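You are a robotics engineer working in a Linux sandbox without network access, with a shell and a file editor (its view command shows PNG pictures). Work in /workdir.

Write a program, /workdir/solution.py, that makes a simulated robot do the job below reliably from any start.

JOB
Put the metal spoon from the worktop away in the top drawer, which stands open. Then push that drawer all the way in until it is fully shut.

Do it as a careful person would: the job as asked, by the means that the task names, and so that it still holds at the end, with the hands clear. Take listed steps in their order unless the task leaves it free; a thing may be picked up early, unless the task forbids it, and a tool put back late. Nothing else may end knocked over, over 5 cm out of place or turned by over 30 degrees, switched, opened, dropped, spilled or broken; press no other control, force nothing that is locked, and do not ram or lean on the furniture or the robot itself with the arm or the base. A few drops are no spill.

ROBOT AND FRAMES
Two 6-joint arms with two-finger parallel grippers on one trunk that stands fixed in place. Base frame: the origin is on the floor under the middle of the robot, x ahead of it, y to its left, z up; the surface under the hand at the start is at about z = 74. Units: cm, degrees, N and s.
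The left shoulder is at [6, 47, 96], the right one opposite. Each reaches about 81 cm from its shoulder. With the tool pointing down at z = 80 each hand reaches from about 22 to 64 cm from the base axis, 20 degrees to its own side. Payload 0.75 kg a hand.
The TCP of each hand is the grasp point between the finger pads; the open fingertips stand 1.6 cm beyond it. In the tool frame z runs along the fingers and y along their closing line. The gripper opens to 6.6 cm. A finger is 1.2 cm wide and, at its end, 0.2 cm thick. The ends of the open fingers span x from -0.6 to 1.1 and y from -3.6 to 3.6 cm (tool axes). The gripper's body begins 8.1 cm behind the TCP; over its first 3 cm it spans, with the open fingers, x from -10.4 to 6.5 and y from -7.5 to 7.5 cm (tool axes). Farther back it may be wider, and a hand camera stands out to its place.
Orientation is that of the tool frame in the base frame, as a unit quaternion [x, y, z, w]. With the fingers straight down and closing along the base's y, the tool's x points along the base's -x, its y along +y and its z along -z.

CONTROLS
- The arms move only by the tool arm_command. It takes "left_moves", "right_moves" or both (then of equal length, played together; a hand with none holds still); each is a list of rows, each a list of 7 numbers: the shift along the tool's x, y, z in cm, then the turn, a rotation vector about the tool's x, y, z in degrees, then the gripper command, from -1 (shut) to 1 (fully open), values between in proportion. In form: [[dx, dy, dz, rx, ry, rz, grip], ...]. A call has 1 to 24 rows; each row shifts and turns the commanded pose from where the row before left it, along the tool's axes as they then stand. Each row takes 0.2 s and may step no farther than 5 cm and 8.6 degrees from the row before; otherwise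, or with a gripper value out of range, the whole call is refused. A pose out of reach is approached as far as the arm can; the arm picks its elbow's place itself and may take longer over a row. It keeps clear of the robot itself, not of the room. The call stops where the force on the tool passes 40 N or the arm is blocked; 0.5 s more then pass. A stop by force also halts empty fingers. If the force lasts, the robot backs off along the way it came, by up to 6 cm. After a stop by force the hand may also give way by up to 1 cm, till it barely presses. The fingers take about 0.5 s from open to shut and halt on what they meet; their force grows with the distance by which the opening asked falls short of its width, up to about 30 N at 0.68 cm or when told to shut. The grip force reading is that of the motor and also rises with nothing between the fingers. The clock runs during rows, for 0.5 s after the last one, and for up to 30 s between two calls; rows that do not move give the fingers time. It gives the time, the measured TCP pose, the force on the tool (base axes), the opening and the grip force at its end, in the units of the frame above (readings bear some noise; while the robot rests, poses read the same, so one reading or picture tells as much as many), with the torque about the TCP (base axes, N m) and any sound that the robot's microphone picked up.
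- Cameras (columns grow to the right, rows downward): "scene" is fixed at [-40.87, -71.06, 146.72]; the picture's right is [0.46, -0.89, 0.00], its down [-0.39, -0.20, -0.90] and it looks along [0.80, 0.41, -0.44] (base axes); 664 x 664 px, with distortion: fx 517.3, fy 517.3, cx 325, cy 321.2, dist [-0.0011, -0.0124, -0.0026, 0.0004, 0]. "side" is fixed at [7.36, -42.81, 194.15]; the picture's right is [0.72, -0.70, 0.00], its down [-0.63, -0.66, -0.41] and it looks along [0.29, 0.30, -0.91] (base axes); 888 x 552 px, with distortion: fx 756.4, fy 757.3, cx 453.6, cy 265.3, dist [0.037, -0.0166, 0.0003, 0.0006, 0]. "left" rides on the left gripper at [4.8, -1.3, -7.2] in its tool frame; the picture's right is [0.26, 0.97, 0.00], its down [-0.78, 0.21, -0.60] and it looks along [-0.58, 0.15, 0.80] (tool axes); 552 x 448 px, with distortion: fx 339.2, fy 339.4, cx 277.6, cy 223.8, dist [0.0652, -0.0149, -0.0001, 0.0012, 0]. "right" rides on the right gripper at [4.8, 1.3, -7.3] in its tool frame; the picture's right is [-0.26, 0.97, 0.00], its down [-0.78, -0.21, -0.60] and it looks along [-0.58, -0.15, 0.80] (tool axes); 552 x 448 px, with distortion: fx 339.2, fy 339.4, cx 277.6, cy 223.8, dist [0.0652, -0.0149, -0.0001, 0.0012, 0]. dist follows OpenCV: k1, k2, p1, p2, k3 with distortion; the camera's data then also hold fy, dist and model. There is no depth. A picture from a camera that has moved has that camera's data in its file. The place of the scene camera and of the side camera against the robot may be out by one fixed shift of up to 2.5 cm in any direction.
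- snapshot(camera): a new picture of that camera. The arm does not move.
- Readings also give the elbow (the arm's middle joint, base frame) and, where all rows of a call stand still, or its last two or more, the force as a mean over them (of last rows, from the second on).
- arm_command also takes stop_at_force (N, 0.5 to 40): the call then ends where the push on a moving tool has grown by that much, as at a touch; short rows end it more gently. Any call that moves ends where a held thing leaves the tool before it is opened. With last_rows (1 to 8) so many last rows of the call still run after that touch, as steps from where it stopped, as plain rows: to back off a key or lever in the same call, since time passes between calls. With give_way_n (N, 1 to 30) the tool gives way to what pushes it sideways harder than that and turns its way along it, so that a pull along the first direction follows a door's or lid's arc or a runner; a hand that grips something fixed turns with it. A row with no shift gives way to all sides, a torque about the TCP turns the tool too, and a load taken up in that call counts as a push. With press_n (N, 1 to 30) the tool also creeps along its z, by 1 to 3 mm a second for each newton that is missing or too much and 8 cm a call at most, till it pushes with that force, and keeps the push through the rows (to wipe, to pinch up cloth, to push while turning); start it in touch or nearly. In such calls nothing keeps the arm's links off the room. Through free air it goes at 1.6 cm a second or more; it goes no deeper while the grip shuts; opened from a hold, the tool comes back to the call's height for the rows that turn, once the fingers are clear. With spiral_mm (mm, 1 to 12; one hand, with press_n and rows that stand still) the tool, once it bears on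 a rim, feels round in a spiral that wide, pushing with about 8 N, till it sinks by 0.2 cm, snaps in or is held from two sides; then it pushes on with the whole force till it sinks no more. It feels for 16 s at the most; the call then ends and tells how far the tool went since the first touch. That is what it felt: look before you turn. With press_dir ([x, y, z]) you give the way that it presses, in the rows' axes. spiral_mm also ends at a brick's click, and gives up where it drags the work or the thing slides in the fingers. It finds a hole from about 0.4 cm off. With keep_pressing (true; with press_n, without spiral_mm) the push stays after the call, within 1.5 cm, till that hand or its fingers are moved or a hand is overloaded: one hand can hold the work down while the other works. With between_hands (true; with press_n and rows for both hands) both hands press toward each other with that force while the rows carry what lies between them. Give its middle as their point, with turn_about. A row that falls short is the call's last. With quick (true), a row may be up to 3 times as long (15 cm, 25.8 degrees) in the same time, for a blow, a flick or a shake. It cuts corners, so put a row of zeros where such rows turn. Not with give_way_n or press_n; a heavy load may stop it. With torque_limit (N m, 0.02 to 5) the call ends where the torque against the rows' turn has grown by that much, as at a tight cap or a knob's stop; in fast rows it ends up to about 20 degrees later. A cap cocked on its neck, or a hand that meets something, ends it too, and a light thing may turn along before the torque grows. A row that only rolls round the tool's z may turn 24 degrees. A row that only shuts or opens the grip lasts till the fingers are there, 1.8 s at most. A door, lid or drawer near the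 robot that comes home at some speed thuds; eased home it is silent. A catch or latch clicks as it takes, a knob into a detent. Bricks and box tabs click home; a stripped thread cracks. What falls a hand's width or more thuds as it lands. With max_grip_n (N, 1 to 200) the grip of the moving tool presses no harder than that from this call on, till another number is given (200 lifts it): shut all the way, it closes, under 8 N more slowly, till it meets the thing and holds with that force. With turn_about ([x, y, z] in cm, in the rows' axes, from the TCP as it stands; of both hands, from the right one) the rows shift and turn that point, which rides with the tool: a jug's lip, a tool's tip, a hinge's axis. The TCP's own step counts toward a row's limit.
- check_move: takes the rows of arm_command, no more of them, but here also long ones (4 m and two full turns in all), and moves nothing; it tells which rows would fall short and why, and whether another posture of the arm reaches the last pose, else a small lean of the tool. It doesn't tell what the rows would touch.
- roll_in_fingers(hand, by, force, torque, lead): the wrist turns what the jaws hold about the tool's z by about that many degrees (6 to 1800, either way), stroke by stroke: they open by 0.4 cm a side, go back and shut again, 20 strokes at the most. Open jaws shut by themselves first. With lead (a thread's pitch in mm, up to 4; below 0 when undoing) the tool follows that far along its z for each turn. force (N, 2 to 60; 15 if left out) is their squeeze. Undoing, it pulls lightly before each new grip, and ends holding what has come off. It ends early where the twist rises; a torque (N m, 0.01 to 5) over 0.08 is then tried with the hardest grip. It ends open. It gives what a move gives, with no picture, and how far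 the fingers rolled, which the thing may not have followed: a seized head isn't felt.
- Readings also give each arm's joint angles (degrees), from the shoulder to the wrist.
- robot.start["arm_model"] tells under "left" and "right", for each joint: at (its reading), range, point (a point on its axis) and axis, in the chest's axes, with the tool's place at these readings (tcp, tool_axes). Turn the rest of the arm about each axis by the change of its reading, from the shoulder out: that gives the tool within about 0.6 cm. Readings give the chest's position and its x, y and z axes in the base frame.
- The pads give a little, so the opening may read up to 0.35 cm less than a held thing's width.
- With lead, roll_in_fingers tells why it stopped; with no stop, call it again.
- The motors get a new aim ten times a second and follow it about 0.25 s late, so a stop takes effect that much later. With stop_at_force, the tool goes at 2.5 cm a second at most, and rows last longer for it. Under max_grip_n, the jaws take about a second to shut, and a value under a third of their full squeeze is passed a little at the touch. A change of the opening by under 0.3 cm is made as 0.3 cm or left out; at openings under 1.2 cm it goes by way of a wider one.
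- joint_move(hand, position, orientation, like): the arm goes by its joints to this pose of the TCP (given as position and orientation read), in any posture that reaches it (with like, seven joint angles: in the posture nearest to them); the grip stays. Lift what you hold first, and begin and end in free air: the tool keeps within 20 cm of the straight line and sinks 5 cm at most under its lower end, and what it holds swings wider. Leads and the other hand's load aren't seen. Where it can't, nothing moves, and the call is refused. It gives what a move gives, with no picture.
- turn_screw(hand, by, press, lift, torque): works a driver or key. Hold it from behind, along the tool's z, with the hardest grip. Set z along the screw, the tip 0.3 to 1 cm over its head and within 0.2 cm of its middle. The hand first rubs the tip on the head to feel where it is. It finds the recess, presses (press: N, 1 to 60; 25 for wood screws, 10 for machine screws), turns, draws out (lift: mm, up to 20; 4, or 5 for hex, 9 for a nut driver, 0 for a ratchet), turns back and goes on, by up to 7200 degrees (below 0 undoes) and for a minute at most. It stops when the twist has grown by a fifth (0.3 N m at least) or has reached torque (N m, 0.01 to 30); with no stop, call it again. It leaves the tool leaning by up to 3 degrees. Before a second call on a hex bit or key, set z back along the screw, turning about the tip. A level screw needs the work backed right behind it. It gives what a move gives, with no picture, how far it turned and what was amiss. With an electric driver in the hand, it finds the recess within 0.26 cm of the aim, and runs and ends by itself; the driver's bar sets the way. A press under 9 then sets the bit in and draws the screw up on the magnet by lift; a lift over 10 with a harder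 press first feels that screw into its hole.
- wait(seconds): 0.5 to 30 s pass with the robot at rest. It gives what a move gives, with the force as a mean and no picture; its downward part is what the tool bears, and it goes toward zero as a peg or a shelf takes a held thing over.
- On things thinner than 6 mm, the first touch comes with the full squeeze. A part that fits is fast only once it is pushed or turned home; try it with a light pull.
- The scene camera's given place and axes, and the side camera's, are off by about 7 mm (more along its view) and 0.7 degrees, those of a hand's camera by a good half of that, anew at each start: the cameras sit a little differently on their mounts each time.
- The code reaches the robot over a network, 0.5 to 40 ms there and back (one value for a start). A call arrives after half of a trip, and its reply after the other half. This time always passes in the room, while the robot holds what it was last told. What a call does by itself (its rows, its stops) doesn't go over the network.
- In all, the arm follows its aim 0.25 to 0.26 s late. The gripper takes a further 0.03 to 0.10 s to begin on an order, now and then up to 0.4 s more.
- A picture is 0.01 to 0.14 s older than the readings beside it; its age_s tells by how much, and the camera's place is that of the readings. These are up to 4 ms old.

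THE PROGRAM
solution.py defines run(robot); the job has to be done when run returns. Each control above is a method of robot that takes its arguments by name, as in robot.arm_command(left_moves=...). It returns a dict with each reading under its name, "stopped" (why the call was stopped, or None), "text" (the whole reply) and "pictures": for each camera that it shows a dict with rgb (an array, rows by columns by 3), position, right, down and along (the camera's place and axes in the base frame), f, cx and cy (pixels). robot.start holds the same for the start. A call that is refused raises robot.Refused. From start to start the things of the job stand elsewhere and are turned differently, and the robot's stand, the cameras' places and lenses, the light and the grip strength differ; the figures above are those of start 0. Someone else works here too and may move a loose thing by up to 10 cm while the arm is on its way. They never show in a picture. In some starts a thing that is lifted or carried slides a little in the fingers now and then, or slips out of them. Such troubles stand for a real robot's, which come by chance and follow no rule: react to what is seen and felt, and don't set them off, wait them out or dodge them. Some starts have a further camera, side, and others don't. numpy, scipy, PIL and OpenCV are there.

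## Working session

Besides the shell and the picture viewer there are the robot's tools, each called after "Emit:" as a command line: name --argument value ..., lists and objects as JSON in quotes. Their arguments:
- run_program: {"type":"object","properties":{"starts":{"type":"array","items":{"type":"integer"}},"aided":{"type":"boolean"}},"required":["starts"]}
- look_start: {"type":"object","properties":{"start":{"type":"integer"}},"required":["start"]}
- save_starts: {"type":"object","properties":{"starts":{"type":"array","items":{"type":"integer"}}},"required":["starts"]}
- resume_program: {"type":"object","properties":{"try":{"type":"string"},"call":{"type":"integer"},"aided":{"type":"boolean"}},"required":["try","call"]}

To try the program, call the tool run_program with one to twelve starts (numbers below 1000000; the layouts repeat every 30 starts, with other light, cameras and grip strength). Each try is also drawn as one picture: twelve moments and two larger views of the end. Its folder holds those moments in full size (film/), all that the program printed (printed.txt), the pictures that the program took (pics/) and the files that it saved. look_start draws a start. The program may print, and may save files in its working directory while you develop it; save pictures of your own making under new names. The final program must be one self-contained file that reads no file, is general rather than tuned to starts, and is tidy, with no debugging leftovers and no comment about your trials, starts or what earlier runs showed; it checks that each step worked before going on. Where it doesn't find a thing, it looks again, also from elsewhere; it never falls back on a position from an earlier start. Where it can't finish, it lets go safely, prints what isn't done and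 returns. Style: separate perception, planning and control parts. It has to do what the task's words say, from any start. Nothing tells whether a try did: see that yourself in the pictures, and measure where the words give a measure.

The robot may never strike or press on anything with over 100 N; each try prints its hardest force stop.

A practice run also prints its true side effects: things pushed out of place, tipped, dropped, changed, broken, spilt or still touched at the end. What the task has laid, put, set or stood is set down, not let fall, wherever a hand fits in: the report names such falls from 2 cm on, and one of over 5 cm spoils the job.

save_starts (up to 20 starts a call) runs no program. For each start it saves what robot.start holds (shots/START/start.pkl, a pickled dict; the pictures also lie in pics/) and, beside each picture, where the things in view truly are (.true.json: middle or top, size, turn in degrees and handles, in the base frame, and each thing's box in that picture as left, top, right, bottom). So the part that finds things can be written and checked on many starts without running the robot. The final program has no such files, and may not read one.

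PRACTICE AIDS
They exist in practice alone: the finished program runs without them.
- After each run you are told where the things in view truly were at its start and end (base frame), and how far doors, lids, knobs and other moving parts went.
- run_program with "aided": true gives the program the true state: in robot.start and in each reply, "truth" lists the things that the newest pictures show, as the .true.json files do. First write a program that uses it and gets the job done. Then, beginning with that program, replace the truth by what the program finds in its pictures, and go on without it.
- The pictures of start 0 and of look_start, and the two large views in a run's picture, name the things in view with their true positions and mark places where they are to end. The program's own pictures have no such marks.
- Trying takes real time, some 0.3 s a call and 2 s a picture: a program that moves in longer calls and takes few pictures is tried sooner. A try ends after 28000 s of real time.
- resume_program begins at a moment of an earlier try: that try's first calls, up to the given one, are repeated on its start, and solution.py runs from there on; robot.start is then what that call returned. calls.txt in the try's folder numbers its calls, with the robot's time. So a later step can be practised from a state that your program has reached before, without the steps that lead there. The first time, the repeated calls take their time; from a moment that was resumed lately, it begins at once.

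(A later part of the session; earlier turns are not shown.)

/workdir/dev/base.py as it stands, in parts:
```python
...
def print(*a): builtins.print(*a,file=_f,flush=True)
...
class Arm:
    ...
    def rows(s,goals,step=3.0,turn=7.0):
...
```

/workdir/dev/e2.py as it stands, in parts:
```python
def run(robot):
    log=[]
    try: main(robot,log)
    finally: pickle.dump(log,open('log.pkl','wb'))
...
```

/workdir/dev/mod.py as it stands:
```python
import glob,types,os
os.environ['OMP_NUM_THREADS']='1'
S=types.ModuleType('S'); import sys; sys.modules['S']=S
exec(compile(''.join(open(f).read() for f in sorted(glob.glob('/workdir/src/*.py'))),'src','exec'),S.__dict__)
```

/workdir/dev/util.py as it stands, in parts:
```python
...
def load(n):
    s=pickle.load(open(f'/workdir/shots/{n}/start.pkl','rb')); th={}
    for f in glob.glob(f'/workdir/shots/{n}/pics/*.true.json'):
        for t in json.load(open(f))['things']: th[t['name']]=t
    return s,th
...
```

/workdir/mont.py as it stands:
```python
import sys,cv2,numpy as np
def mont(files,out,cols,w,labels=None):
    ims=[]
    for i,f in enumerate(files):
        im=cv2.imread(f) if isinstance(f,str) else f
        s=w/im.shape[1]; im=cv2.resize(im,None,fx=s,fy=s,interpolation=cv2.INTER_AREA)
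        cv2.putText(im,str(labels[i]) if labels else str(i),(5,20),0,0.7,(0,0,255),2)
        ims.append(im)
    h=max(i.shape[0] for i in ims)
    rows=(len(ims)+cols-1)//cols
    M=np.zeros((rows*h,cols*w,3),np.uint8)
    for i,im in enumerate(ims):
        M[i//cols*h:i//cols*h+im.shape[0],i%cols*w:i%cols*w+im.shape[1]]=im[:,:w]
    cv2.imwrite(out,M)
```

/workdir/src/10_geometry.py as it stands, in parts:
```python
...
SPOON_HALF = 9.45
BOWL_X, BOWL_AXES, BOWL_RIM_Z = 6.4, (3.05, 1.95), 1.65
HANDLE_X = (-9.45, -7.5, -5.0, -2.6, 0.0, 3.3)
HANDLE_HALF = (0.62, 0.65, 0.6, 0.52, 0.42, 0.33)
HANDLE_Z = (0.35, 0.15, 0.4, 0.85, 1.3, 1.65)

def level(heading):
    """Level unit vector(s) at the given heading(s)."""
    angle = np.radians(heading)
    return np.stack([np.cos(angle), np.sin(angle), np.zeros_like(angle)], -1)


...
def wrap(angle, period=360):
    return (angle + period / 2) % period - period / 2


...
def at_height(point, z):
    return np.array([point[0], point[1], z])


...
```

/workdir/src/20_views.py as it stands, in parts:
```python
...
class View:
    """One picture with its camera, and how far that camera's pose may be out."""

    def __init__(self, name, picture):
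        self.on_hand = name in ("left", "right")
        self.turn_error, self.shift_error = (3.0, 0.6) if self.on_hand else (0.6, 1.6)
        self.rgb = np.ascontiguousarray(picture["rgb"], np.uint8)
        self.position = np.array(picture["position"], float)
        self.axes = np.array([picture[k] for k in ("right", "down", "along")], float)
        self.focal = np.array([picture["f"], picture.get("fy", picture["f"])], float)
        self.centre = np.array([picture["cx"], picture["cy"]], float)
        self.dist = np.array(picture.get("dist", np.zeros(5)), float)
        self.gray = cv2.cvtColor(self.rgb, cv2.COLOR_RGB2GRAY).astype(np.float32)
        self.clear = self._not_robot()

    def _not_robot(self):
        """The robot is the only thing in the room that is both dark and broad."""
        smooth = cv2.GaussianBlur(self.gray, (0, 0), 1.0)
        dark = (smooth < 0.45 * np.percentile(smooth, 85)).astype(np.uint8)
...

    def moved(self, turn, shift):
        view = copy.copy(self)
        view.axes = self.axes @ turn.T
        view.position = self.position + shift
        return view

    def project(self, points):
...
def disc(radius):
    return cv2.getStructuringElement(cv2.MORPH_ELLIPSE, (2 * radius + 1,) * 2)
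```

View /workdir/v/a.png

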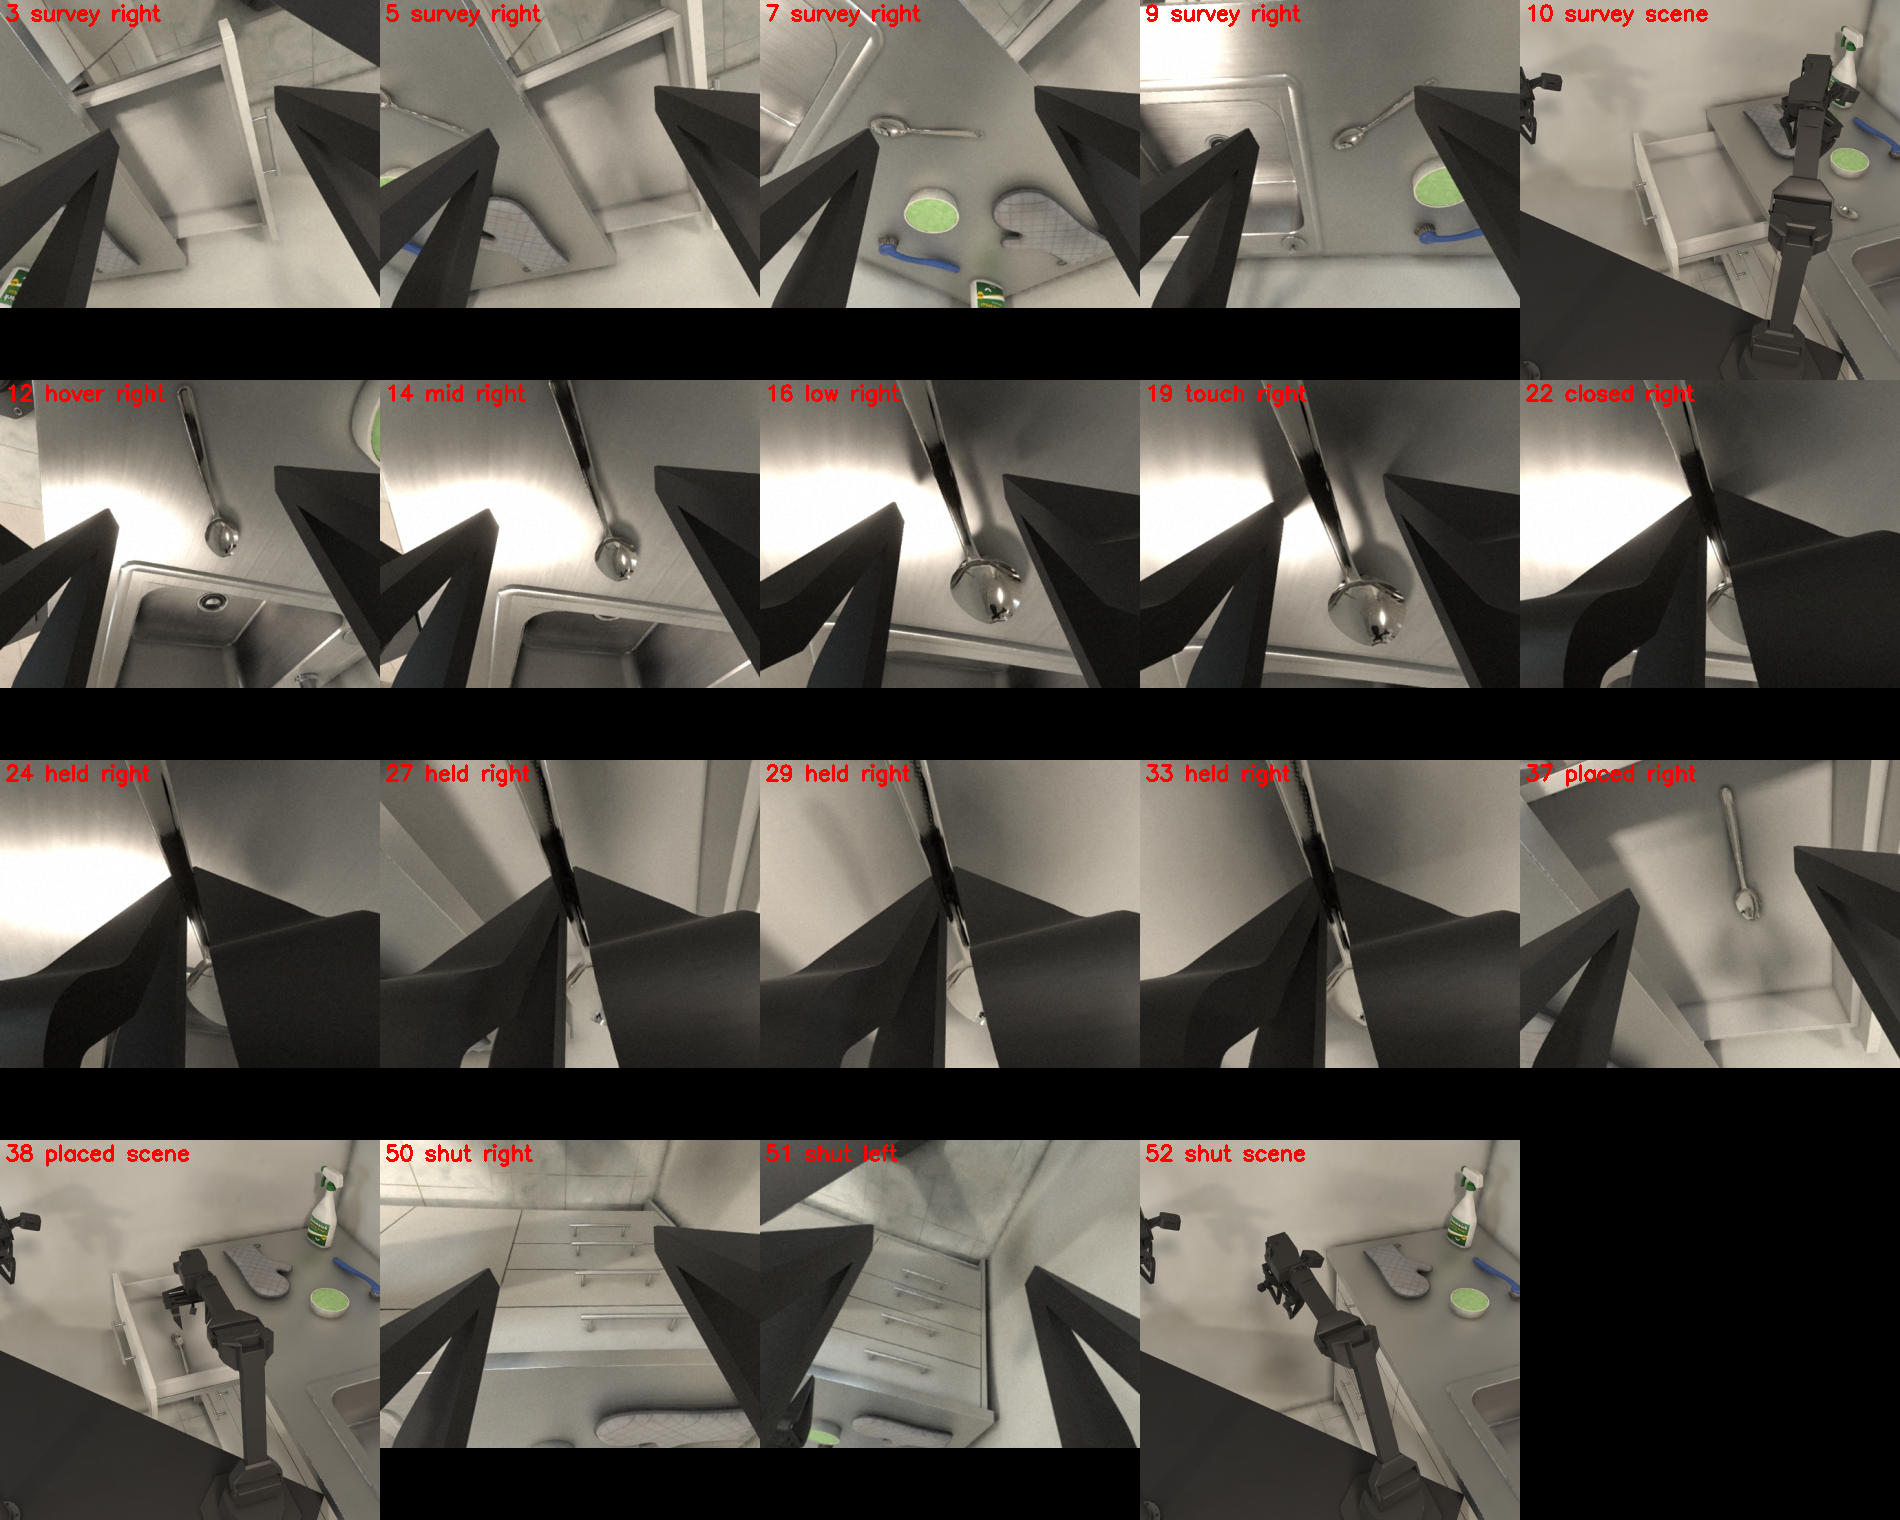

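```bash
cd /workdir; cat > src/40_spoon.py <<'EOF'
# ----------------------------------------------------- perception: the spoon

MAP_SCALE = 8
DIRECTIONS = 12
BOWL, LEFT_SIDE, RIGHT_SIDE = range(3)


def spoon_outline():
    """Points round the spoon, the way the outline faces at each, and their parts."""
    turn = np.radians(np.linspace(-150, 150, 24))
    bowl = np.column_stack([BOWL_X + BOWL_AXES[0] * np.cos(turn), BOWL_AXES[1] * np.sin(turn),
                            np.full_like(turn, BOWL_RIM_Z)])
    facing = np.degrees(np.arctan2(BOWL_AXES[0] * np.sin(turn), BOWL_AXES[1] * np.cos(turn)))
    x = np.linspace(HANDLE_X[0] + 0.6, HANDLE_X[-1] - 0.4, 18)
    half, z = np.interp(x, HANDLE_X, HANDLE_HALF), np.interp(x, HANDLE_X, HANDLE_Z)
    points = np.vstack([bowl, np.column_stack([x, half, z]), np.column_stack([x, -half, z])])
    facing = np.concatenate([facing, np.full_like(x, 90), np.full_like(x, -90)])
    parts = np.repeat(np.eye(3), [len(turn), len(x), len(x)], axis=0)
    return points, facing, parts


OUTLINE, OUTLINE_FACING, OUTLINE_PARTS = spoon_outline()


class EdgeMap:
    """A view laid flat on a level surface: its colourless edges, by direction."""

    def __init__(self, view, centre, reach):
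        self.eye, self.surface_z = view.position, centre[2]
        self.corner = centre + [-reach, -reach, 1.0]
        steps = np.arange(int(2 * reach * MAP_SCALE)) / MAP_SCALE
        self.grid = self.corner + np.stack(np.broadcast_arrays(steps, steps[:, None], 0.0), -1)
        pixels = view.project(self.grid).astype(np.float32)
        blur = 0.4 * view.focal[0] / (self.eye[2] - centre[2]) / MAP_SCALE
        picture = cv2.GaussianBlur(view.rgb.astype(np.float32), (0, 0), max(blur, 0.5))
        tone = np.log(cv2.remap(picture, pixels, None, cv2.INTER_LINEAR) + 30)
        self.seen = cv2.remap(view.clear.astype(np.uint8), pixels, None, cv2.INTER_NEAREST)
        self.seen = cv2.erode(self.seen, disc(1), borderValue=0).astype(np.float32)
        hue = cv2.GaussianBlur(tone - tone.mean(2, keepdims=True), (0, 0), 2.0)
        cast = np.median(hue[self.seen > 0], axis=0) if self.seen.any() else 0
        coloured = (np.linalg.norm(hue - cast, axis=2) > 0.14).astype(np.uint8)
        shade = cv2.GaussianBlur(tone.mean(2), (0, 0), 0.7)
        dx, dy = (cv2.Sobel(shade, cv2.CV_32F, *order) / 8 for order in ((1, 0), (0, 1)))
        slope = np.hypot(dx, dy)
        self.strength = slope ** 2 / (slope ** 2 + 0.018 ** 2) * self.seen
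        self.strength *= 1 - cv2.dilate(coloured, disc(2))
        facing = np.arctan2(dy, dx)
        edges = [self.strength * np.cos(facing - angle) ** 8
                 for angle in np.arange(DIRECTIONS, dtype=np.float32) * np.float32(np.pi / DIRECTIONS)]
        self.tight = np.array([cv2.GaussianBlur(cv2.dilate(e, disc(1)), (0, 0), 0.8) for e in edges])
        self.loose = np.array([cv2.GaussianBlur(cv2.dilate(e, disc(3)), (0, 0), 1.5) for e in edges])

    def place(self, poses, points):
        """Spoon points at poses of [x, y, heading, lift, pitch], in the base frame."""
        x, y, heading, lift, pitch = poses.T[..., None]
        cos, sin = np.cos(np.radians(heading)), np.sin(np.radians(heading))
        along, across, up = points.T
        return np.stack([x + cos * along - sin * across, y + sin * along + cos * across,
                         self.surface_z + up + lift + np.radians(pitch) * along], -1)

    def flatten(self, points):
        """Where the camera sees these points on the map's plane."""
        rays = points - self.eye
        return self.eye + rays * (self.corner[2] - self.eye[2]) / rays[..., 2:]

    def sample(self, layers, poses, points, facing):
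        cells = np.rint((self.flatten(self.place(poses, points)) - self.corner) * MAP_SCALE)
        column, row = np.clip(cells[..., :2], 0, len(self.seen) - 1).astype(int).transpose(2, 0, 1)
        layer = np.rint((poses[:, 2:3] + facing) * DIRECTIONS / 180).astype(int) % DIRECTIONS
        return layers[layer, row, column], self.seen[row, column]

    def likeness(self, layers, poses):
        """0 to 1: edges on the bowl and both sides of the handle, and none beside."""
        on, seen = self.sample(layers, poses, OUTLINE, OUTLINE_FACING)
        beside, _ = self.sample(self.tight, poses, OUTLINE + 1.3 * level(OUTLINE_FACING), OUTLINE_FACING)
        parts = ((on - 0.7 * beside) * seen) @ OUTLINE_PARTS / np.maximum(seen @ OUTLINE_PARTS, 12)
        bowl, handle = parts[:, BOWL], parts[:, LEFT_SIDE:].mean(1)
        score = 0.5 * np.minimum(bowl, handle) + 0.5 * parts.mean(1)
        return score - 0.01 * (poses[:, 3] / 1.5) ** 2 - 0.01 * (poses[:, 4] / 5) ** 2


def bowl_seeds(edge_map, allowed):
    """Poses, in every heading, that put the bowl where the map is busy."""
    busy = cv2.GaussianBlur(edge_map.strength, (0, 0), 1.2 * MAP_SCALE)
    busy = (busy - cv2.GaussianBlur(busy, (0, 0), 3 * MAP_SCALE))[::6, ::6]
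    places = edge_map.grid[::6, ::6]
    keep = allowed(places) & (busy > 0.03)
    places = places[keep][np.argsort(-busy[keep])[:500]]
    headings = np.arange(0, 360, 4.0)
    poses = np.zeros((len(places), len(headings), 5))
    poses[..., :2] = (places[:, None] - BOWL_X * level(headings))[..., :2]
    poses[..., 2] = headings
    return poses.reshape(-1, 5)


def polish(edge_map, pose):
    """Climb to the best pose nearby, by ever narrower random trials."""
    random = np.random.default_rng(0)
    spread = np.array([0.6, 0.6, 3.0, 1.0, 3.5])
    for _ in range(10):
        trials = np.vstack([pose, pose + spread * random.normal(size=(250, 5))])
        scores = edge_map.likeness(edge_map.tight, trials)
        order = np.argsort(-scores)
        pose, spread = trials[order[0]], 0.5 * spread + 0.4 * trials[order[:25]].std(0)
    return scores[order[0]], pose


def spoon_candidates(view, centre, reach, allowed):
    edge_map = EdgeMap(view, centre, reach)
    seeds = bowl_seeds(edge_map, allowed)
    seeds = seeds[allowed(np.column_stack([seeds[:, :2], np.zeros(len(seeds))]))]
    scores = edge_map.likeness(edge_map.loose, seeds)
    found = []
    for _ in range(6):
        if not len(seeds):
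            break
        seed = seeds[np.argmax(scores)]
        found.append(polish(edge_map, seed))
        other = (np.hypot(*(seeds - seed)[:, :2].T) > 1.5) | (np.abs(wrap(seeds[:, 2] - seed[2])) > 20)
        seeds, scores = seeds[other], scores[other]
    return edge_map, sorted(found, key=lambda f: -f[0])
EOF
cat > dev/data.py <<'EOF'
from util import *
import os
def items(pattern='00[4-9]*',tags=None,cams=('right',)):
    for d in sorted(glob.glob(f'/workdir/runs/{pattern}/log.pkl')):
        log=pickle.load(open(d,'rb')); run=d.split('/')[-2]
        for i,(tag,r,P) in enumerate(log):
            for c,p in P.items():
                if (tags is None or tag[5:] in tags) and c in cams and 'truth' in r:
                    yield f'{run[:3]}_{run[9:]}.{i} {tag[5:]}',c,p,r,{t['name']:t for t in r['truth']}
EOF
cat > dev/ts.py <<'EOF'
from data import *
from mod import S
import time
tags=sys.argv[1].split(','); cams=sys.argv[2].split(',') if len(sys.argv)>2 else ['right']
ims=[];lab=[];rows=[]
for name,c,p,r,th in items(tags=tags,cams=cams):
    sp=th['spoon']; g=np.array(sp['centre']); z=76.8 if g[2]<85 else 91
    v=S.View(c,p); t=time.time()
    cen=S.at_height(r['right_position'] if c=='right' else [45,-40],z)
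    em,f=S.spoon_candidates(v,cen,38 if 'survey' in name else 24,lambda P:np.ones(P.shape[:-1],bool))
    t=time.time()-t
    ok=[np.hypot(*(q[:2]-g[:2]))<7 and abs(S.wrap(q[2]-sp['yaw']))<16 for s,q in f]
    good=max([s for (s,q),o in zip(f,ok) if o],default=0); bad=max([s for (s,q),o in zip(f,ok) if not o],default=0)
    px=v.project(em.place(np.array([[*g[:2],sp['yaw'],0,0]]),S.OUTLINE)[0]); vis=((px>0)&(px<v.rgb.shape[1::-1])).all(1); vis[vis]=v.clear[px[vis,1].astype(int),px[vis,0].astype(int)]
    rows.append((name,good,bad,vis.mean(),t))
    im=v.rgb[...,::-1].copy(); im[~v.clear]=im[~v.clear]//2+np.uint8([60,0,60])
    for (s,q),o in list(zip(f,ok))[::-1]:
        if s in(good,bad):
            for a in v.project(em.place(q[None],S.OUTLINE)[0]): cv2.circle(im,tuple(np.rint(a).astype(int).tolist()),2,(0,255,0) if o else (0,0,255),-1)
    ims.append(im); lab.append(f'{name} {good:.2f} {bad:.2f}')
A=np.array([r[1:] for r in rows]); m=A[:,2]>0.8
print(len(A),'visible',m.sum(),'time',A[:,3].mean()); print('good',np.sort(A[m,0])); print('bad',np.sort(A[:,1])[-25:])
order=list(np.argsort(np.where(m,A[:,0],9))[:12])+list(np.argsort(-A[:,1])[:8])
mont([ims[i] for i in order],'/workdir/v/a.png',5,400,[lab[i][2:] for i in order])
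EOF
cd dev; python ts.py survey,hover,mid,low,touch,placed
```

```text
139 visible 73 time 0.6353465996200233
good [0.61 0.61 0.62 0.64 0.66 0.67 0.67 0.68 0.68 0.68 0.69 0.69 0.69 0.69 0.69 0.7  0.7  0.7  0.7  0.71 0.71 0.71 0.72 0.72 0.72 0.72 0.72 0.73 0.73 0.73 0.73 0.74 0.75 0.75 0.75 0.75 0.75 0.75 0.76
 0.76 0.77 0.77 0.77 0.78 0.78 0.78 0.78 0.78 0.78 0.79 0.79 0.79 0.79 0.79 0.79 0.79 0.8  0.8  0.8  0.8  0.81 0.81 0.81 0.81 0.82 0.82 0.82 0.82 0.82 0.82 0.83 0.83 0.84]
bad [0.57 0.57 0.57 0.57 0.57 0.57 0.57 0.58 0.58 0.58 0.58 0.59 0.59 0.6  0.6  0.6  0.6  0.6  0.61 0.62 0.62 0.63 0.66 0.73 0.73]
```

View /workdir/v/a.png

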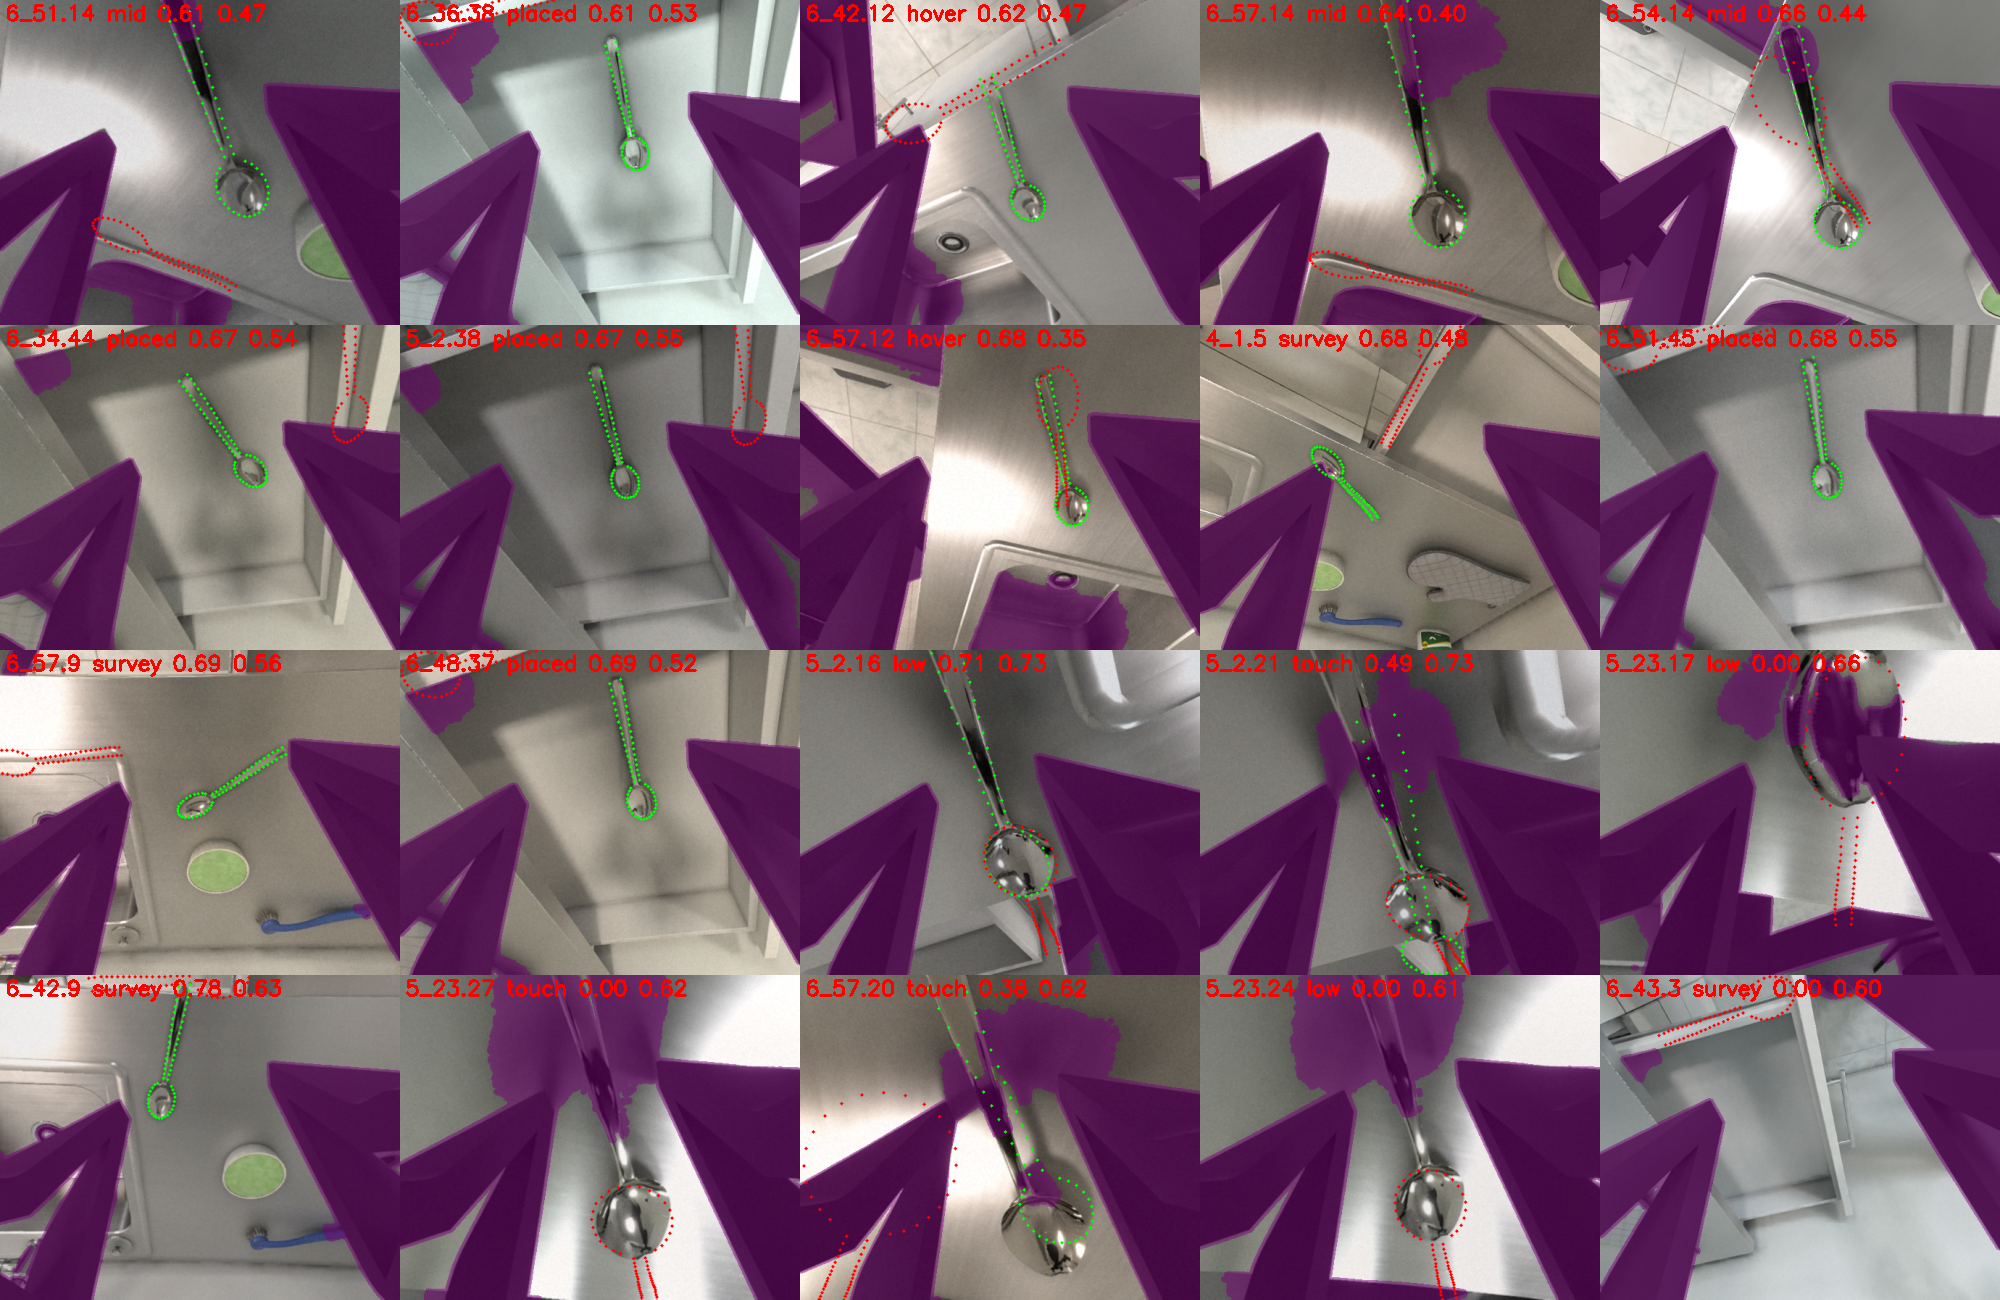

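```bash
cd /workdir/dev; cat > t6.py <<'EOF'
from data import *
for name,c,p,r,th in items(tags=['touch','hover']):
    g=cv2.GaussianBlur(cv2.cvtColor(p['rgb'],cv2.COLOR_RGB2GRAY),(0,0),1.0)
    print(name,np.percentile(g,[3,10,15,20,25,30,35,40,50,85]).astype(int),'finger',np.percentile(g[260:340,470:550],[5,95]),np.percentile(g[270:300,40:70],[5,95]),'top',np.percentile(g[:90,150:400],[10,30,50]))
EOF
python t6.py
```

```text
004_1.14 hover [ 22  25  26  33  39  52  79  95 111 155] finger [24. 73.] [22. 41.] top [101. 108. 117.]
004_1.23 hover [ 23  25  28  38  46  76  90 101 118 170] finger [21. 46.] [23. 41.] top [ 99. 106. 113.]
004_1.31 touch [ 20  23  25  28  33  39  65  92 120 185] finger [22. 36.] [26. 36.] top [ 84.  94. 105.]
005_2.12 hover [ 20  25  29  36  41  52  67  83  96 134] finger [21. 29.] [31. 39.] top [76. 85. 91.]
005_2.21 touch [ 13  20  22  25  27  32  46  53  71 123] finger [18. 31.] [23. 32.] top [53. 60. 69.]
005_23.13 hover [ 26  29  31  35  41  48  78 101 119 163] finger [ 27. 254.] [29. 33.] top [105. 114. 118.]
005_23.20 hover [ 27  30  34  47  77  98 111 120 133 175] finger [ 29. 235.] [27.   31.05] top [121. 138. 144.]
005_23.27 touch [ 16  19  23  30  34  41  56  71  95 207] finger [17. 30.] [20. 35.] top [59. 69. 78.]
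005_9.12 hover [ 28  40  48  52  97 118 127 136 149 173] finger [26. 50.] [48. 54.] top [108. 131. 141.]
005_9.20 touch [ 28  33  38  44  51  61  82  99 126 176] finger [30. 39.] [41. 95.] top [ 81.  94. 106.]
006_33.12 hover [ 27  37  43  49  81  99 106 113 121 168] finger [ 25. 151.] [27. 29.] top [ 92. 105. 116.]
006_33.19 touch [ 21  25  30  34  37  46  70  78 101 169] finger [22. 47.] [31. 38.] top [71. 76. 85.]
006_34.12 hover [ 30  34  41  51  79  96 102 106 114 140] finger [39. 54.] [30. 55.] top [ 90.  99. 104.]
006_34.19 hover [ 29  35  38  46  83  97 103 107 115 141] finger [30. 49.] [35. 58.] top [ 93. 100. 108.]
006_34.27 touch [ 27  31  34  39  46  52  63  77  97 137] finger [25. 55.] [ 31. 125.] top [70. 81. 91.]
006_36.12 hover [ 26  33  40  47  57  82  99 106 114 229] finger [ 24. 167.] [28. 48.] top [ 89. 103. 107.]
006_36.20 touch [ 21  29  33  37  43  57  70  79 100 202] finger [21. 34.] [ 53. 246.] top [59. 72. 82.]
006_42.12 hover [ 30  34  37  44  51  58  80 100 125 185] finger [31. 41.] [29.   31.05] top [124. 163. 189.]
006_42.20 touch [ 19  23  28  31  34  37  48  61  85 155] finger [21. 32.] [19. 22.] top [62. 73. 84.]
006_43.12 hover [ 22  24  26  33  41  68  84  94 107 166] finger [22. 67.] [22. 24.] top [83. 91. 97.]
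006_43.21 touch [ 20  22  23  27  31  35  50  68  93 165] finger [20. 32.] [20. 32.] top [64. 70. 77.]
006_48.12 hover [ 23  32  38  45  58  71  82  89 100 187] finger [ 20. 141.] [25.   44.05] top [77. 85. 89.]
006_48.19 touch [ 16  21  27  30  35  43  50  62  78 159] finger [16. 32.] [34. 43.] top [42. 48. 60.]
006_49.12 hover [ 40  52  61  64  75 101 128 137 146 186] finger [ 41.   179.05] [61. 73.] top [127. 132. 139.]
006_49.20 touch [ 33  45  49  52  56  62  73  89 116 177] finger [33.   86.05] [ 49. 166.] top [ 79.  94. 106.]
006_51.12 hover [ 26  31  38  45  54  67  87 102 113 164] finger [26. 40.] [ 27. 154.] top [ 97. 106. 111.]
006_51.19 hover [ 25  30  40  47  53  64  88 105 118 172] finger [25. 44.] [26. 76.] top [101. 108. 115.]
006_51.27 touch [ 17  23  26  29  32  37  47  57  77 143] finger [18. 32.] [19. 31.] top [48. 57. 63.]
006_54.12 hover [ 28  35  44  53  67  86  97 107 115 182] finger [ 28. 158.] [27. 48.] top [ 92. 103. 112.]
006_54.20 touch [ 24  28  34  41  46  55  71  88 110 175] finger [26. 38.] [27. 58.] top [ 74.  90. 101.]
006_57.12 hover [ 23  28  38  44  52  67  80  89  99 190] finger [ 22. 145.] [23. 41.] top [81. 89. 93.]
006_57.20 touch [ 17  22  29  31  37  45  57  67  85 153] finger [16. 33.] [35. 43.] top [59. 71. 80.]
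```

```bash
cd /workdir/dev; cat > t7.py <<'EOF'
from data import *
from mod import S
from scipy.spatial.transform import Rotation
ims=[];lab=[]
for name,c,p,r,th in items('006_start[45]*',tags=['touch','hover','closed']):
    v=S.View(c,p); im=np.clip(v.rgb[...,::-1]*1.8,0,255).astype(np.uint8).copy(); w=r['right_gripper_width']/2
    R=Rotation.from_quat(r['right_orientation']); 
    for s in (-1,1):
        P=np.array([[x*a,s*(w+y*b),z] for z,a,b in ((1.6,0.6,0.2),(-4,2.0,3)) for x in (-1,1) for y in (0,1)])
        px=v.project(R.apply(P)+r['right_position'])
        cv2.polylines(im,[cv2.convexHull(np.rint(px).astype(np.int32))],True,(0,255,0),2)
    ims.append(im); lab.append(name)
mont(ims[:20],'/workdir/v/a.png',5,380,lab)
EOF
python t7.py
```

```text
(no output)
```

View /workdir/v/a.png

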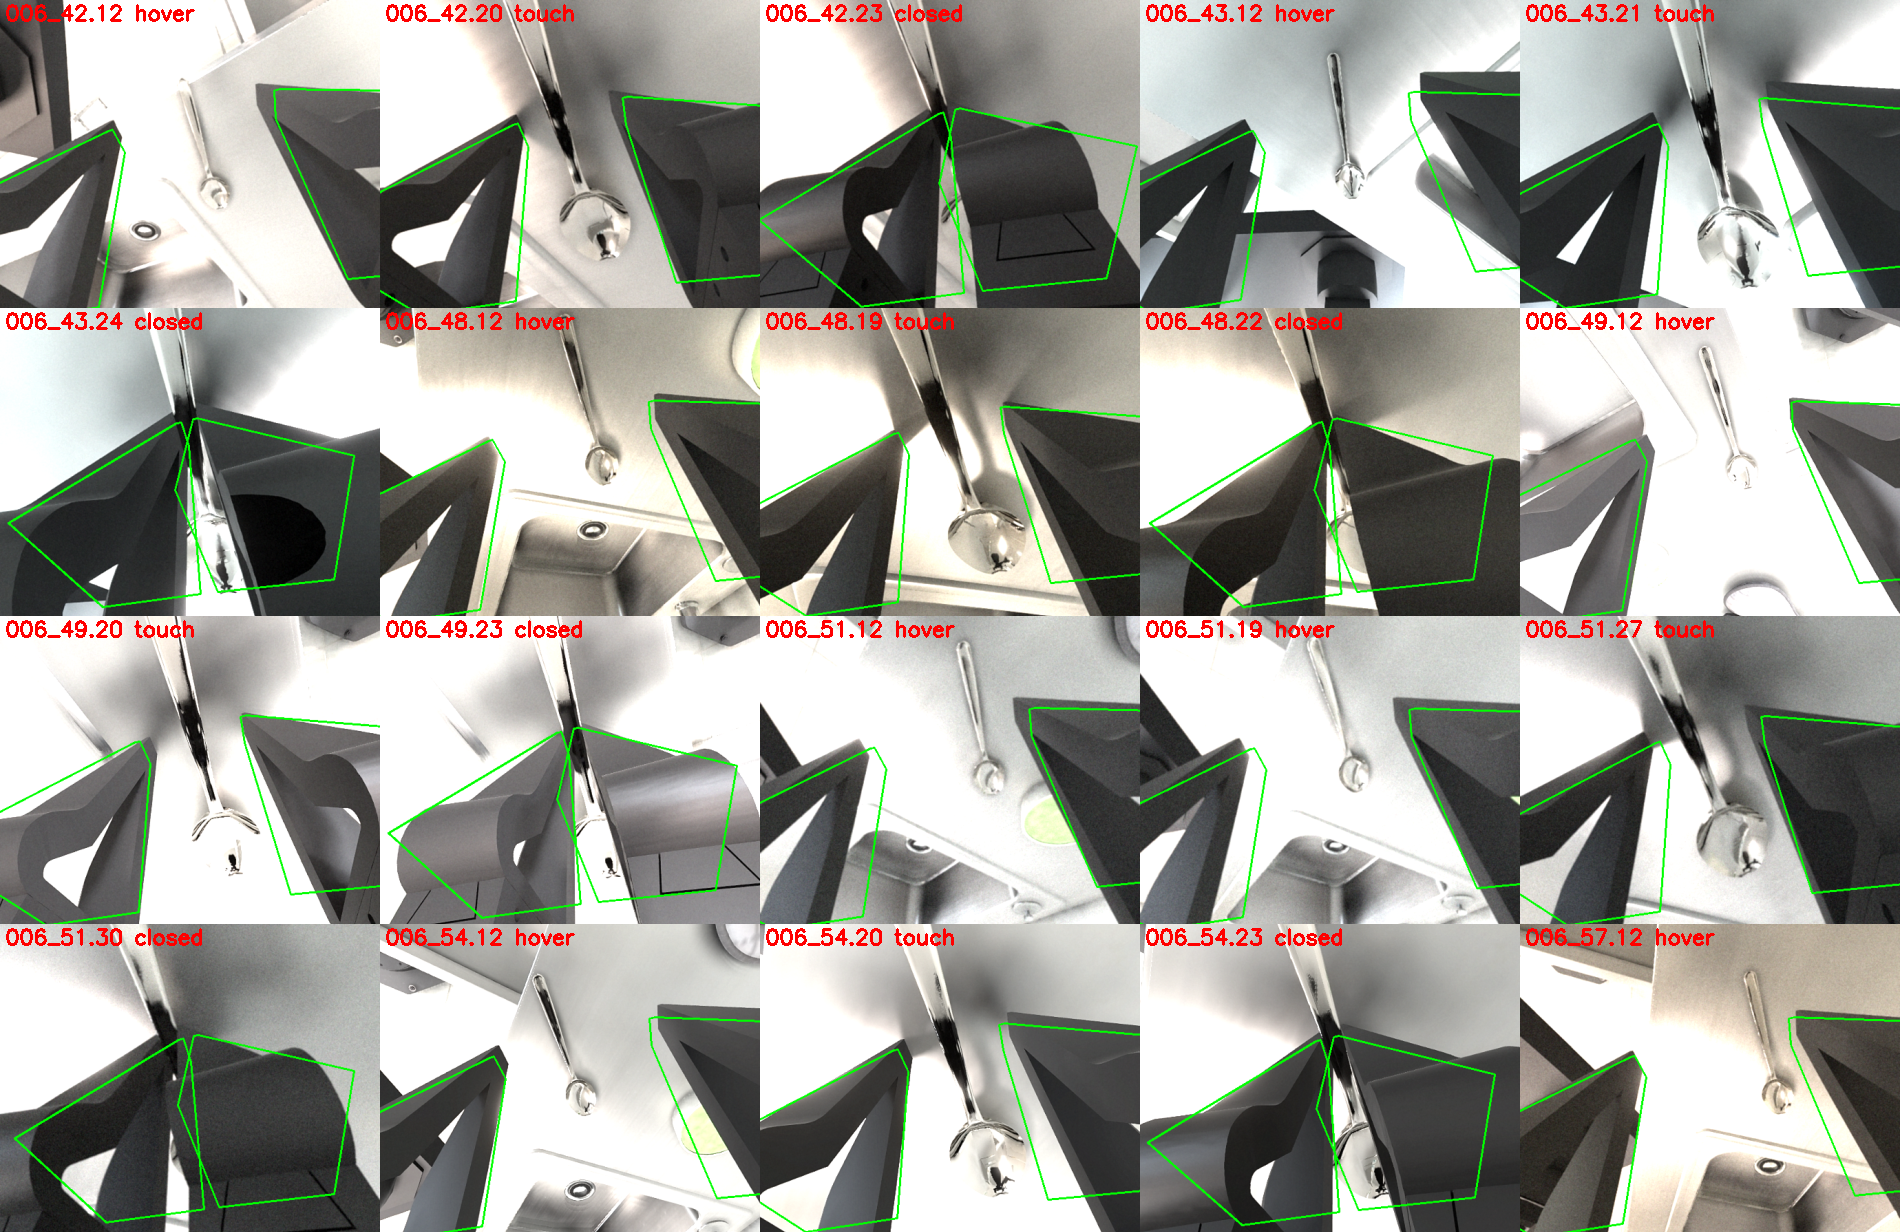

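```bash
cd /workdir; python - <<'EOF'
s=open('src/20_views.py').read()
s=s.replace('''    def __init__(self, name, picture):
''','''    def __init__(self, name, picture, readings):
''')
s=s.replace('''        self.clear = self._not_robot()

    def _not_robot(self):
        """The robot is the only thing in the room that is both dark and broad."""''','''        self.clear = self._not_robot()
        self.unhidden = self.clear | self._far_from_fingers(name, readings)

    def _not_robot(self):
        """The robot is both dark and broad."""''')
s=s.replace('''    def moved(self''','''    def _far_from_fingers(self, name, readings):
        """Where a hand's camera cannot be seeing its own fingers, however dark it is."""
        near = np.full(self.gray.shape, not self.on_hand, np.uint8)
        if self.on_hand:
            tool = Rotation.from_quat(readings[name + "_orientation"])
            for side in (-1, 1):
                corners = (FINGER + [0, readings[name + "_gripper_width"] / 2, 0]) * [1, side, 1]
                pixels = self.project(tool.apply(corners) + readings[name + "_position"])
                hull = cv2.convexHull(np.rint(pixels).astype(np.int32))
                cv2.fillConvexPoly(near, hull, 1)
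                cv2.polylines(near, [hull], True, 1, 56)
        return near == 0

    def moved(self''')
open('src/20_views.py','w').write(s)
s=open('src/10_geometry.py').read()
s=s.replace('''

def level(heading):''','''
# One finger as a wedge in the tool frame, with y measured from its pad.
TIP_BEYOND = 1.6
FINGER = np.array([[x, y, z] for z, half, thick in ((TIP_BEYOND, 0.6, 0.2), (-5.0, 2.3, 3.6))
                   for x in (-half, half) for y in (0, thick)])


def level(heading):''',1)
open('src/10_geometry.py','w').write(s)
EOF
cat > src/40_spoon.py <<'EOF'
# ----------------------------------------------------- perception: the spoon

MAP_SCALE = 8
DIRECTIONS = 12


def spoon_outline():
    """Rows of [x, y, z, facing]: three arcs of the bowl, two sides of the handle."""
    turn = np.radians(np.linspace(-150, 150, 27))
    bowl = np.column_stack([
        BOWL_X + BOWL_AXES[0] * np.cos(turn), BOWL_AXES[1] * np.sin(turn),
        np.full_like(turn, BOWL_RIM_Z),
        np.degrees(np.arctan2(BOWL_AXES[0] * np.sin(turn), BOWL_AXES[1] * np.cos(turn)))])
    x = np.linspace(HANDLE_X[0] + 0.6, HANDLE_X[-1] - 0.4, 18)
    half, z = np.interp(x, HANDLE_X, HANDLE_HALF), np.interp(x, HANDLE_X, HANDLE_Z)
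    sides = [np.column_stack([x, side * half, z, np.full_like(x, 90 * side)]) for side in (1, -1)]
    return np.vstack([bowl, *sides]), np.repeat(np.eye(5), [9, 9, 9, len(x), len(x)], axis=0)


OUTLINE, OUTLINE_PARTS = spoon_outline()
BESIDE = OUTLINE + 1.3 * np.pad(level(OUTLINE[:, 3]), ((0, 0), (0, 1)))
BEYOND = np.array([[end * (SPOON_HALF + gap), y, 0.5, 90] for end in (-1, 1)
                   for gap in (1.5, 2.5, 3.5) for y in (-0.6, 0, 0.6)])


class EdgeMap:
    """A view laid flat on a level surface: its colourless edges, by direction."""

    def __init__(self, view, centre, reach):
        self.eye, self.surface_z = view.position, centre[2]
        self.corner = centre + [-reach, -reach, 1.0]
        steps = np.arange(int(2 * reach * MAP_SCALE)) / MAP_SCALE
        self.grid = self.corner + np.stack(np.broadcast_arrays(steps, steps[:, None], 0.0), -1)
        pixels = view.project(self.grid).astype(np.float32)
        blur = 0.4 * view.focal[0] / (self.eye[2] - centre[2]) / MAP_SCALE
        picture = cv2.GaussianBlur(view.rgb.astype(np.float32), (0, 0), max(blur, 0.5))
        tone = np.log(cv2.remap(picture, pixels, None, cv2.INTER_LINEAR) + 30)
        self.seen = cv2.remap(view.unhidden.astype(np.uint8), pixels, None, cv2.INTER_NEAREST)
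        self.seen = cv2.erode(self.seen, disc(2), borderValue=0).astype(np.float32)
        hue = cv2.GaussianBlur(tone - tone.mean(2, keepdims=True), (0, 0), 2.0)
        cast = np.median(hue[self.seen > 0], axis=0) if self.seen.any() else 0
        coloured = (np.linalg.norm(hue - cast, axis=2) > 0.14).astype(np.uint8)
        shade = cv2.GaussianBlur(tone.mean(2), (0, 0), 0.7)
        shade -= cv2.GaussianBlur(shade, (0, 0), 5.0)
        dx, dy = (cv2.Sobel(shade, cv2.CV_32F, *order) / 8 for order in ((1, 0), (0, 1)))
        slope = np.hypot(dx, dy)
        self.strength = slope ** 2 / (slope ** 2 + SOFT ** 2) * self.seen
        self.strength *= 1 - cv2.dilate(coloured, disc(2))
        facing = np.arctan2(dy, dx)
        edges = [self.strength * np.cos(facing - angle) ** 8
                 for angle in np.arange(DIRECTIONS, dtype=np.float32) * np.float32(np.pi / DIRECTIONS)]
        self.tight = np.array([cv2.GaussianBlur(cv2.dilate(e, disc(1)), (0, 0), 0.8) for e in edges])
        self.loose = np.array([cv2.GaussianBlur(cv2.dilate(e, disc(3)), (0, 0), 1.5) for e in edges])

    def place(self, poses, points):
        """Spoon points at poses of [x, y, heading, lift, pitch], in the base frame."""
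        x, y, heading, lift, pitch = poses.T[..., None]
        cos, sin = np.cos(np.radians(heading)), np.sin(np.radians(heading))
        along, across, up = points.T[:3]
        return np.stack([x + cos * along - sin * across, y + sin * along + cos * across,
                         self.surface_z + up + lift + np.radians(pitch) * along], -1)

    def flatten(self, points):
        """Where the camera sees these points on the map's plane."""
        rays = points - self.eye
        return self.eye + rays * (self.corner[2] - self.eye[2]) / np.minimum(rays[..., 2:], -1)

    def sample(self, layers, poses, points):
        cells = np.rint((self.flatten(self.place(poses, points)) - self.corner) * MAP_SCALE)
        column, row = np.clip(cells[..., :2], 0, len(self.seen) - 1).astype(int).transpose(2, 0, 1)
        layer = np.rint((poses[:, 2:3] + points[:, 3]) * DIRECTIONS / 180).astype(int) % DIRECTIONS
        return layers[layer, row, column], self.seen[row, column]

    def likeness(self, layers, poses):
        """0 to 1: edges all round the outline, and none beside or beyond it."""
        on, seen = self.sample(layers, poses, OUTLINE)
        beside, beyond = (self.sample(self.tight, poses, points)[0] for points in (BESIDE, BEYOND))
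        parts = ((on - 0.7 * beside) * seen) @ OUTLINE_PARTS
        parts /= np.maximum(seen @ OUTLINE_PARTS, 0.6 * OUTLINE_PARTS.sum(0))
        score = 0.7 * parts.mean(1) + 0.3 * parts.min(1) - 0.3 * beyond.mean(1)
        return score - 0.01 * (poses[:, 3] / 1.2) ** 2 - 0.01 * (poses[:, 4] / 4) ** 2


SOFT=0.018
def bowl_seeds(edge_map, allowed):
    """Poses, in every heading, that put the bowl where the map is busy."""
    busy = cv2.GaussianBlur(edge_map.strength, (0, 0), 1.2 * MAP_SCALE)
    busy = (busy - cv2.GaussianBlur(busy, (0, 0), 3 * MAP_SCALE))[::6, ::6]
    places = edge_map.grid[::6, ::6]
    keep = allowed(places) & (busy > 0.03)
    places = places[keep][np.argsort(-busy[keep])[:400]]
    headings = np.arange(0, 360, 4.0)
    poses = np.zeros((len(places), len(headings), 5))
    poses[..., :2] = (places[:, None] - BOWL_X * level(headings))[..., :2]
    poses[..., 2] = headings
    return poses.reshape(-1, 5)


def polish(edge_map, pose):
    """Climb to the best pose nearby, by ever narrower random trials."""
    random = np.random.default_rng(0)
    spread = np.array([0.6, 0.6, 3.0, 1.0, 3.5])
    for _ in range(10):
        trials = np.vstack([pose, pose + spread * random.normal(size=(250, 5))])
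        scores = edge_map.likeness(edge_map.tight, trials)
        order = np.argsort(-scores)
        pose, spread = trials[order[0]], 0.5 * spread + 0.4 * trials[order[:25]].std(0)
    return scores[order[0]], pose


def spoon_candidates(view, centre, reach, allowed):
    edge_map = EdgeMap(view, centre, reach)
    seeds = bowl_seeds(edge_map, allowed)
    seeds = seeds[allowed(np.column_stack([seeds[:, :2], np.zeros(len(seeds))]))]
    scores = edge_map.likeness(edge_map.loose, seeds)
    found = []
    for _ in range(6):
        if not len(seeds):
            break
        seed = seeds[np.argmax(scores)]
        found.append(polish(edge_map, seed))
        other = (np.hypot(*(seeds - seed)[:, :2].T) > 1.5) | (np.abs(wrap(seeds[:, 2] - seed[2])) > 20)
        seeds, scores = seeds[other], scores[other]
    return edge_map, sorted(found, key=lambda f: -f[0])
EOF
cd dev; sed -i 's/S.View(c,p)/S.View(c,p,r)/; s/v.clear\[px/v.unhidden[px/; s/~v.clear/~v.unhidden/g; s/m=A\[:,2\]>0.8/m=A[:,2]>0.65/' ts.py; python ts.py survey,hover,mid,low,touch,placed
```

```text
139 visible 110 time 0.7324385128432899
good [0.37 0.38 0.43 0.44 0.44 0.44 0.46 0.46 0.47 0.47 0.51 0.52 0.54 0.54 0.55 0.55 0.56 0.56 0.57 0.57 0.58 0.59 0.59 0.59 0.59 0.6  0.6  0.61 0.61 0.61 0.62 0.62 0.62 0.62 0.63 0.63 0.63 0.63 0.63
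 0.64 0.64 0.64 0.64 0.64 0.65 0.65 0.65 0.65 0.65 0.65 0.65 0.65 0.66 0.66 0.66 0.66 0.67 0.67 0.67 0.67 0.67 0.67 0.68 0.69 0.69 0.69 0.69 0.69 0.69 0.69 0.7  0.7  0.7  0.7  0.71 0.71 0.71 0.71
 0.71 0.71 0.71 0.71 0.71 0.72 0.72 0.72 0.72 0.72 0.72 0.72 0.72 0.73 0.73 0.73 0.73 0.73 0.74 0.74 0.74 0.75 0.75 0.76 0.76 0.78 0.78 0.78 0.78 0.78 0.79 0.79]
bad [0.49 0.49 0.5  0.5  0.5  0.5  0.5  0.5  0.5  0.5  0.52 0.52 0.52 0.53 0.53 0.53 0.54 0.54 0.55 0.56 0.56 0.57 0.58 0.58 0.63]
```

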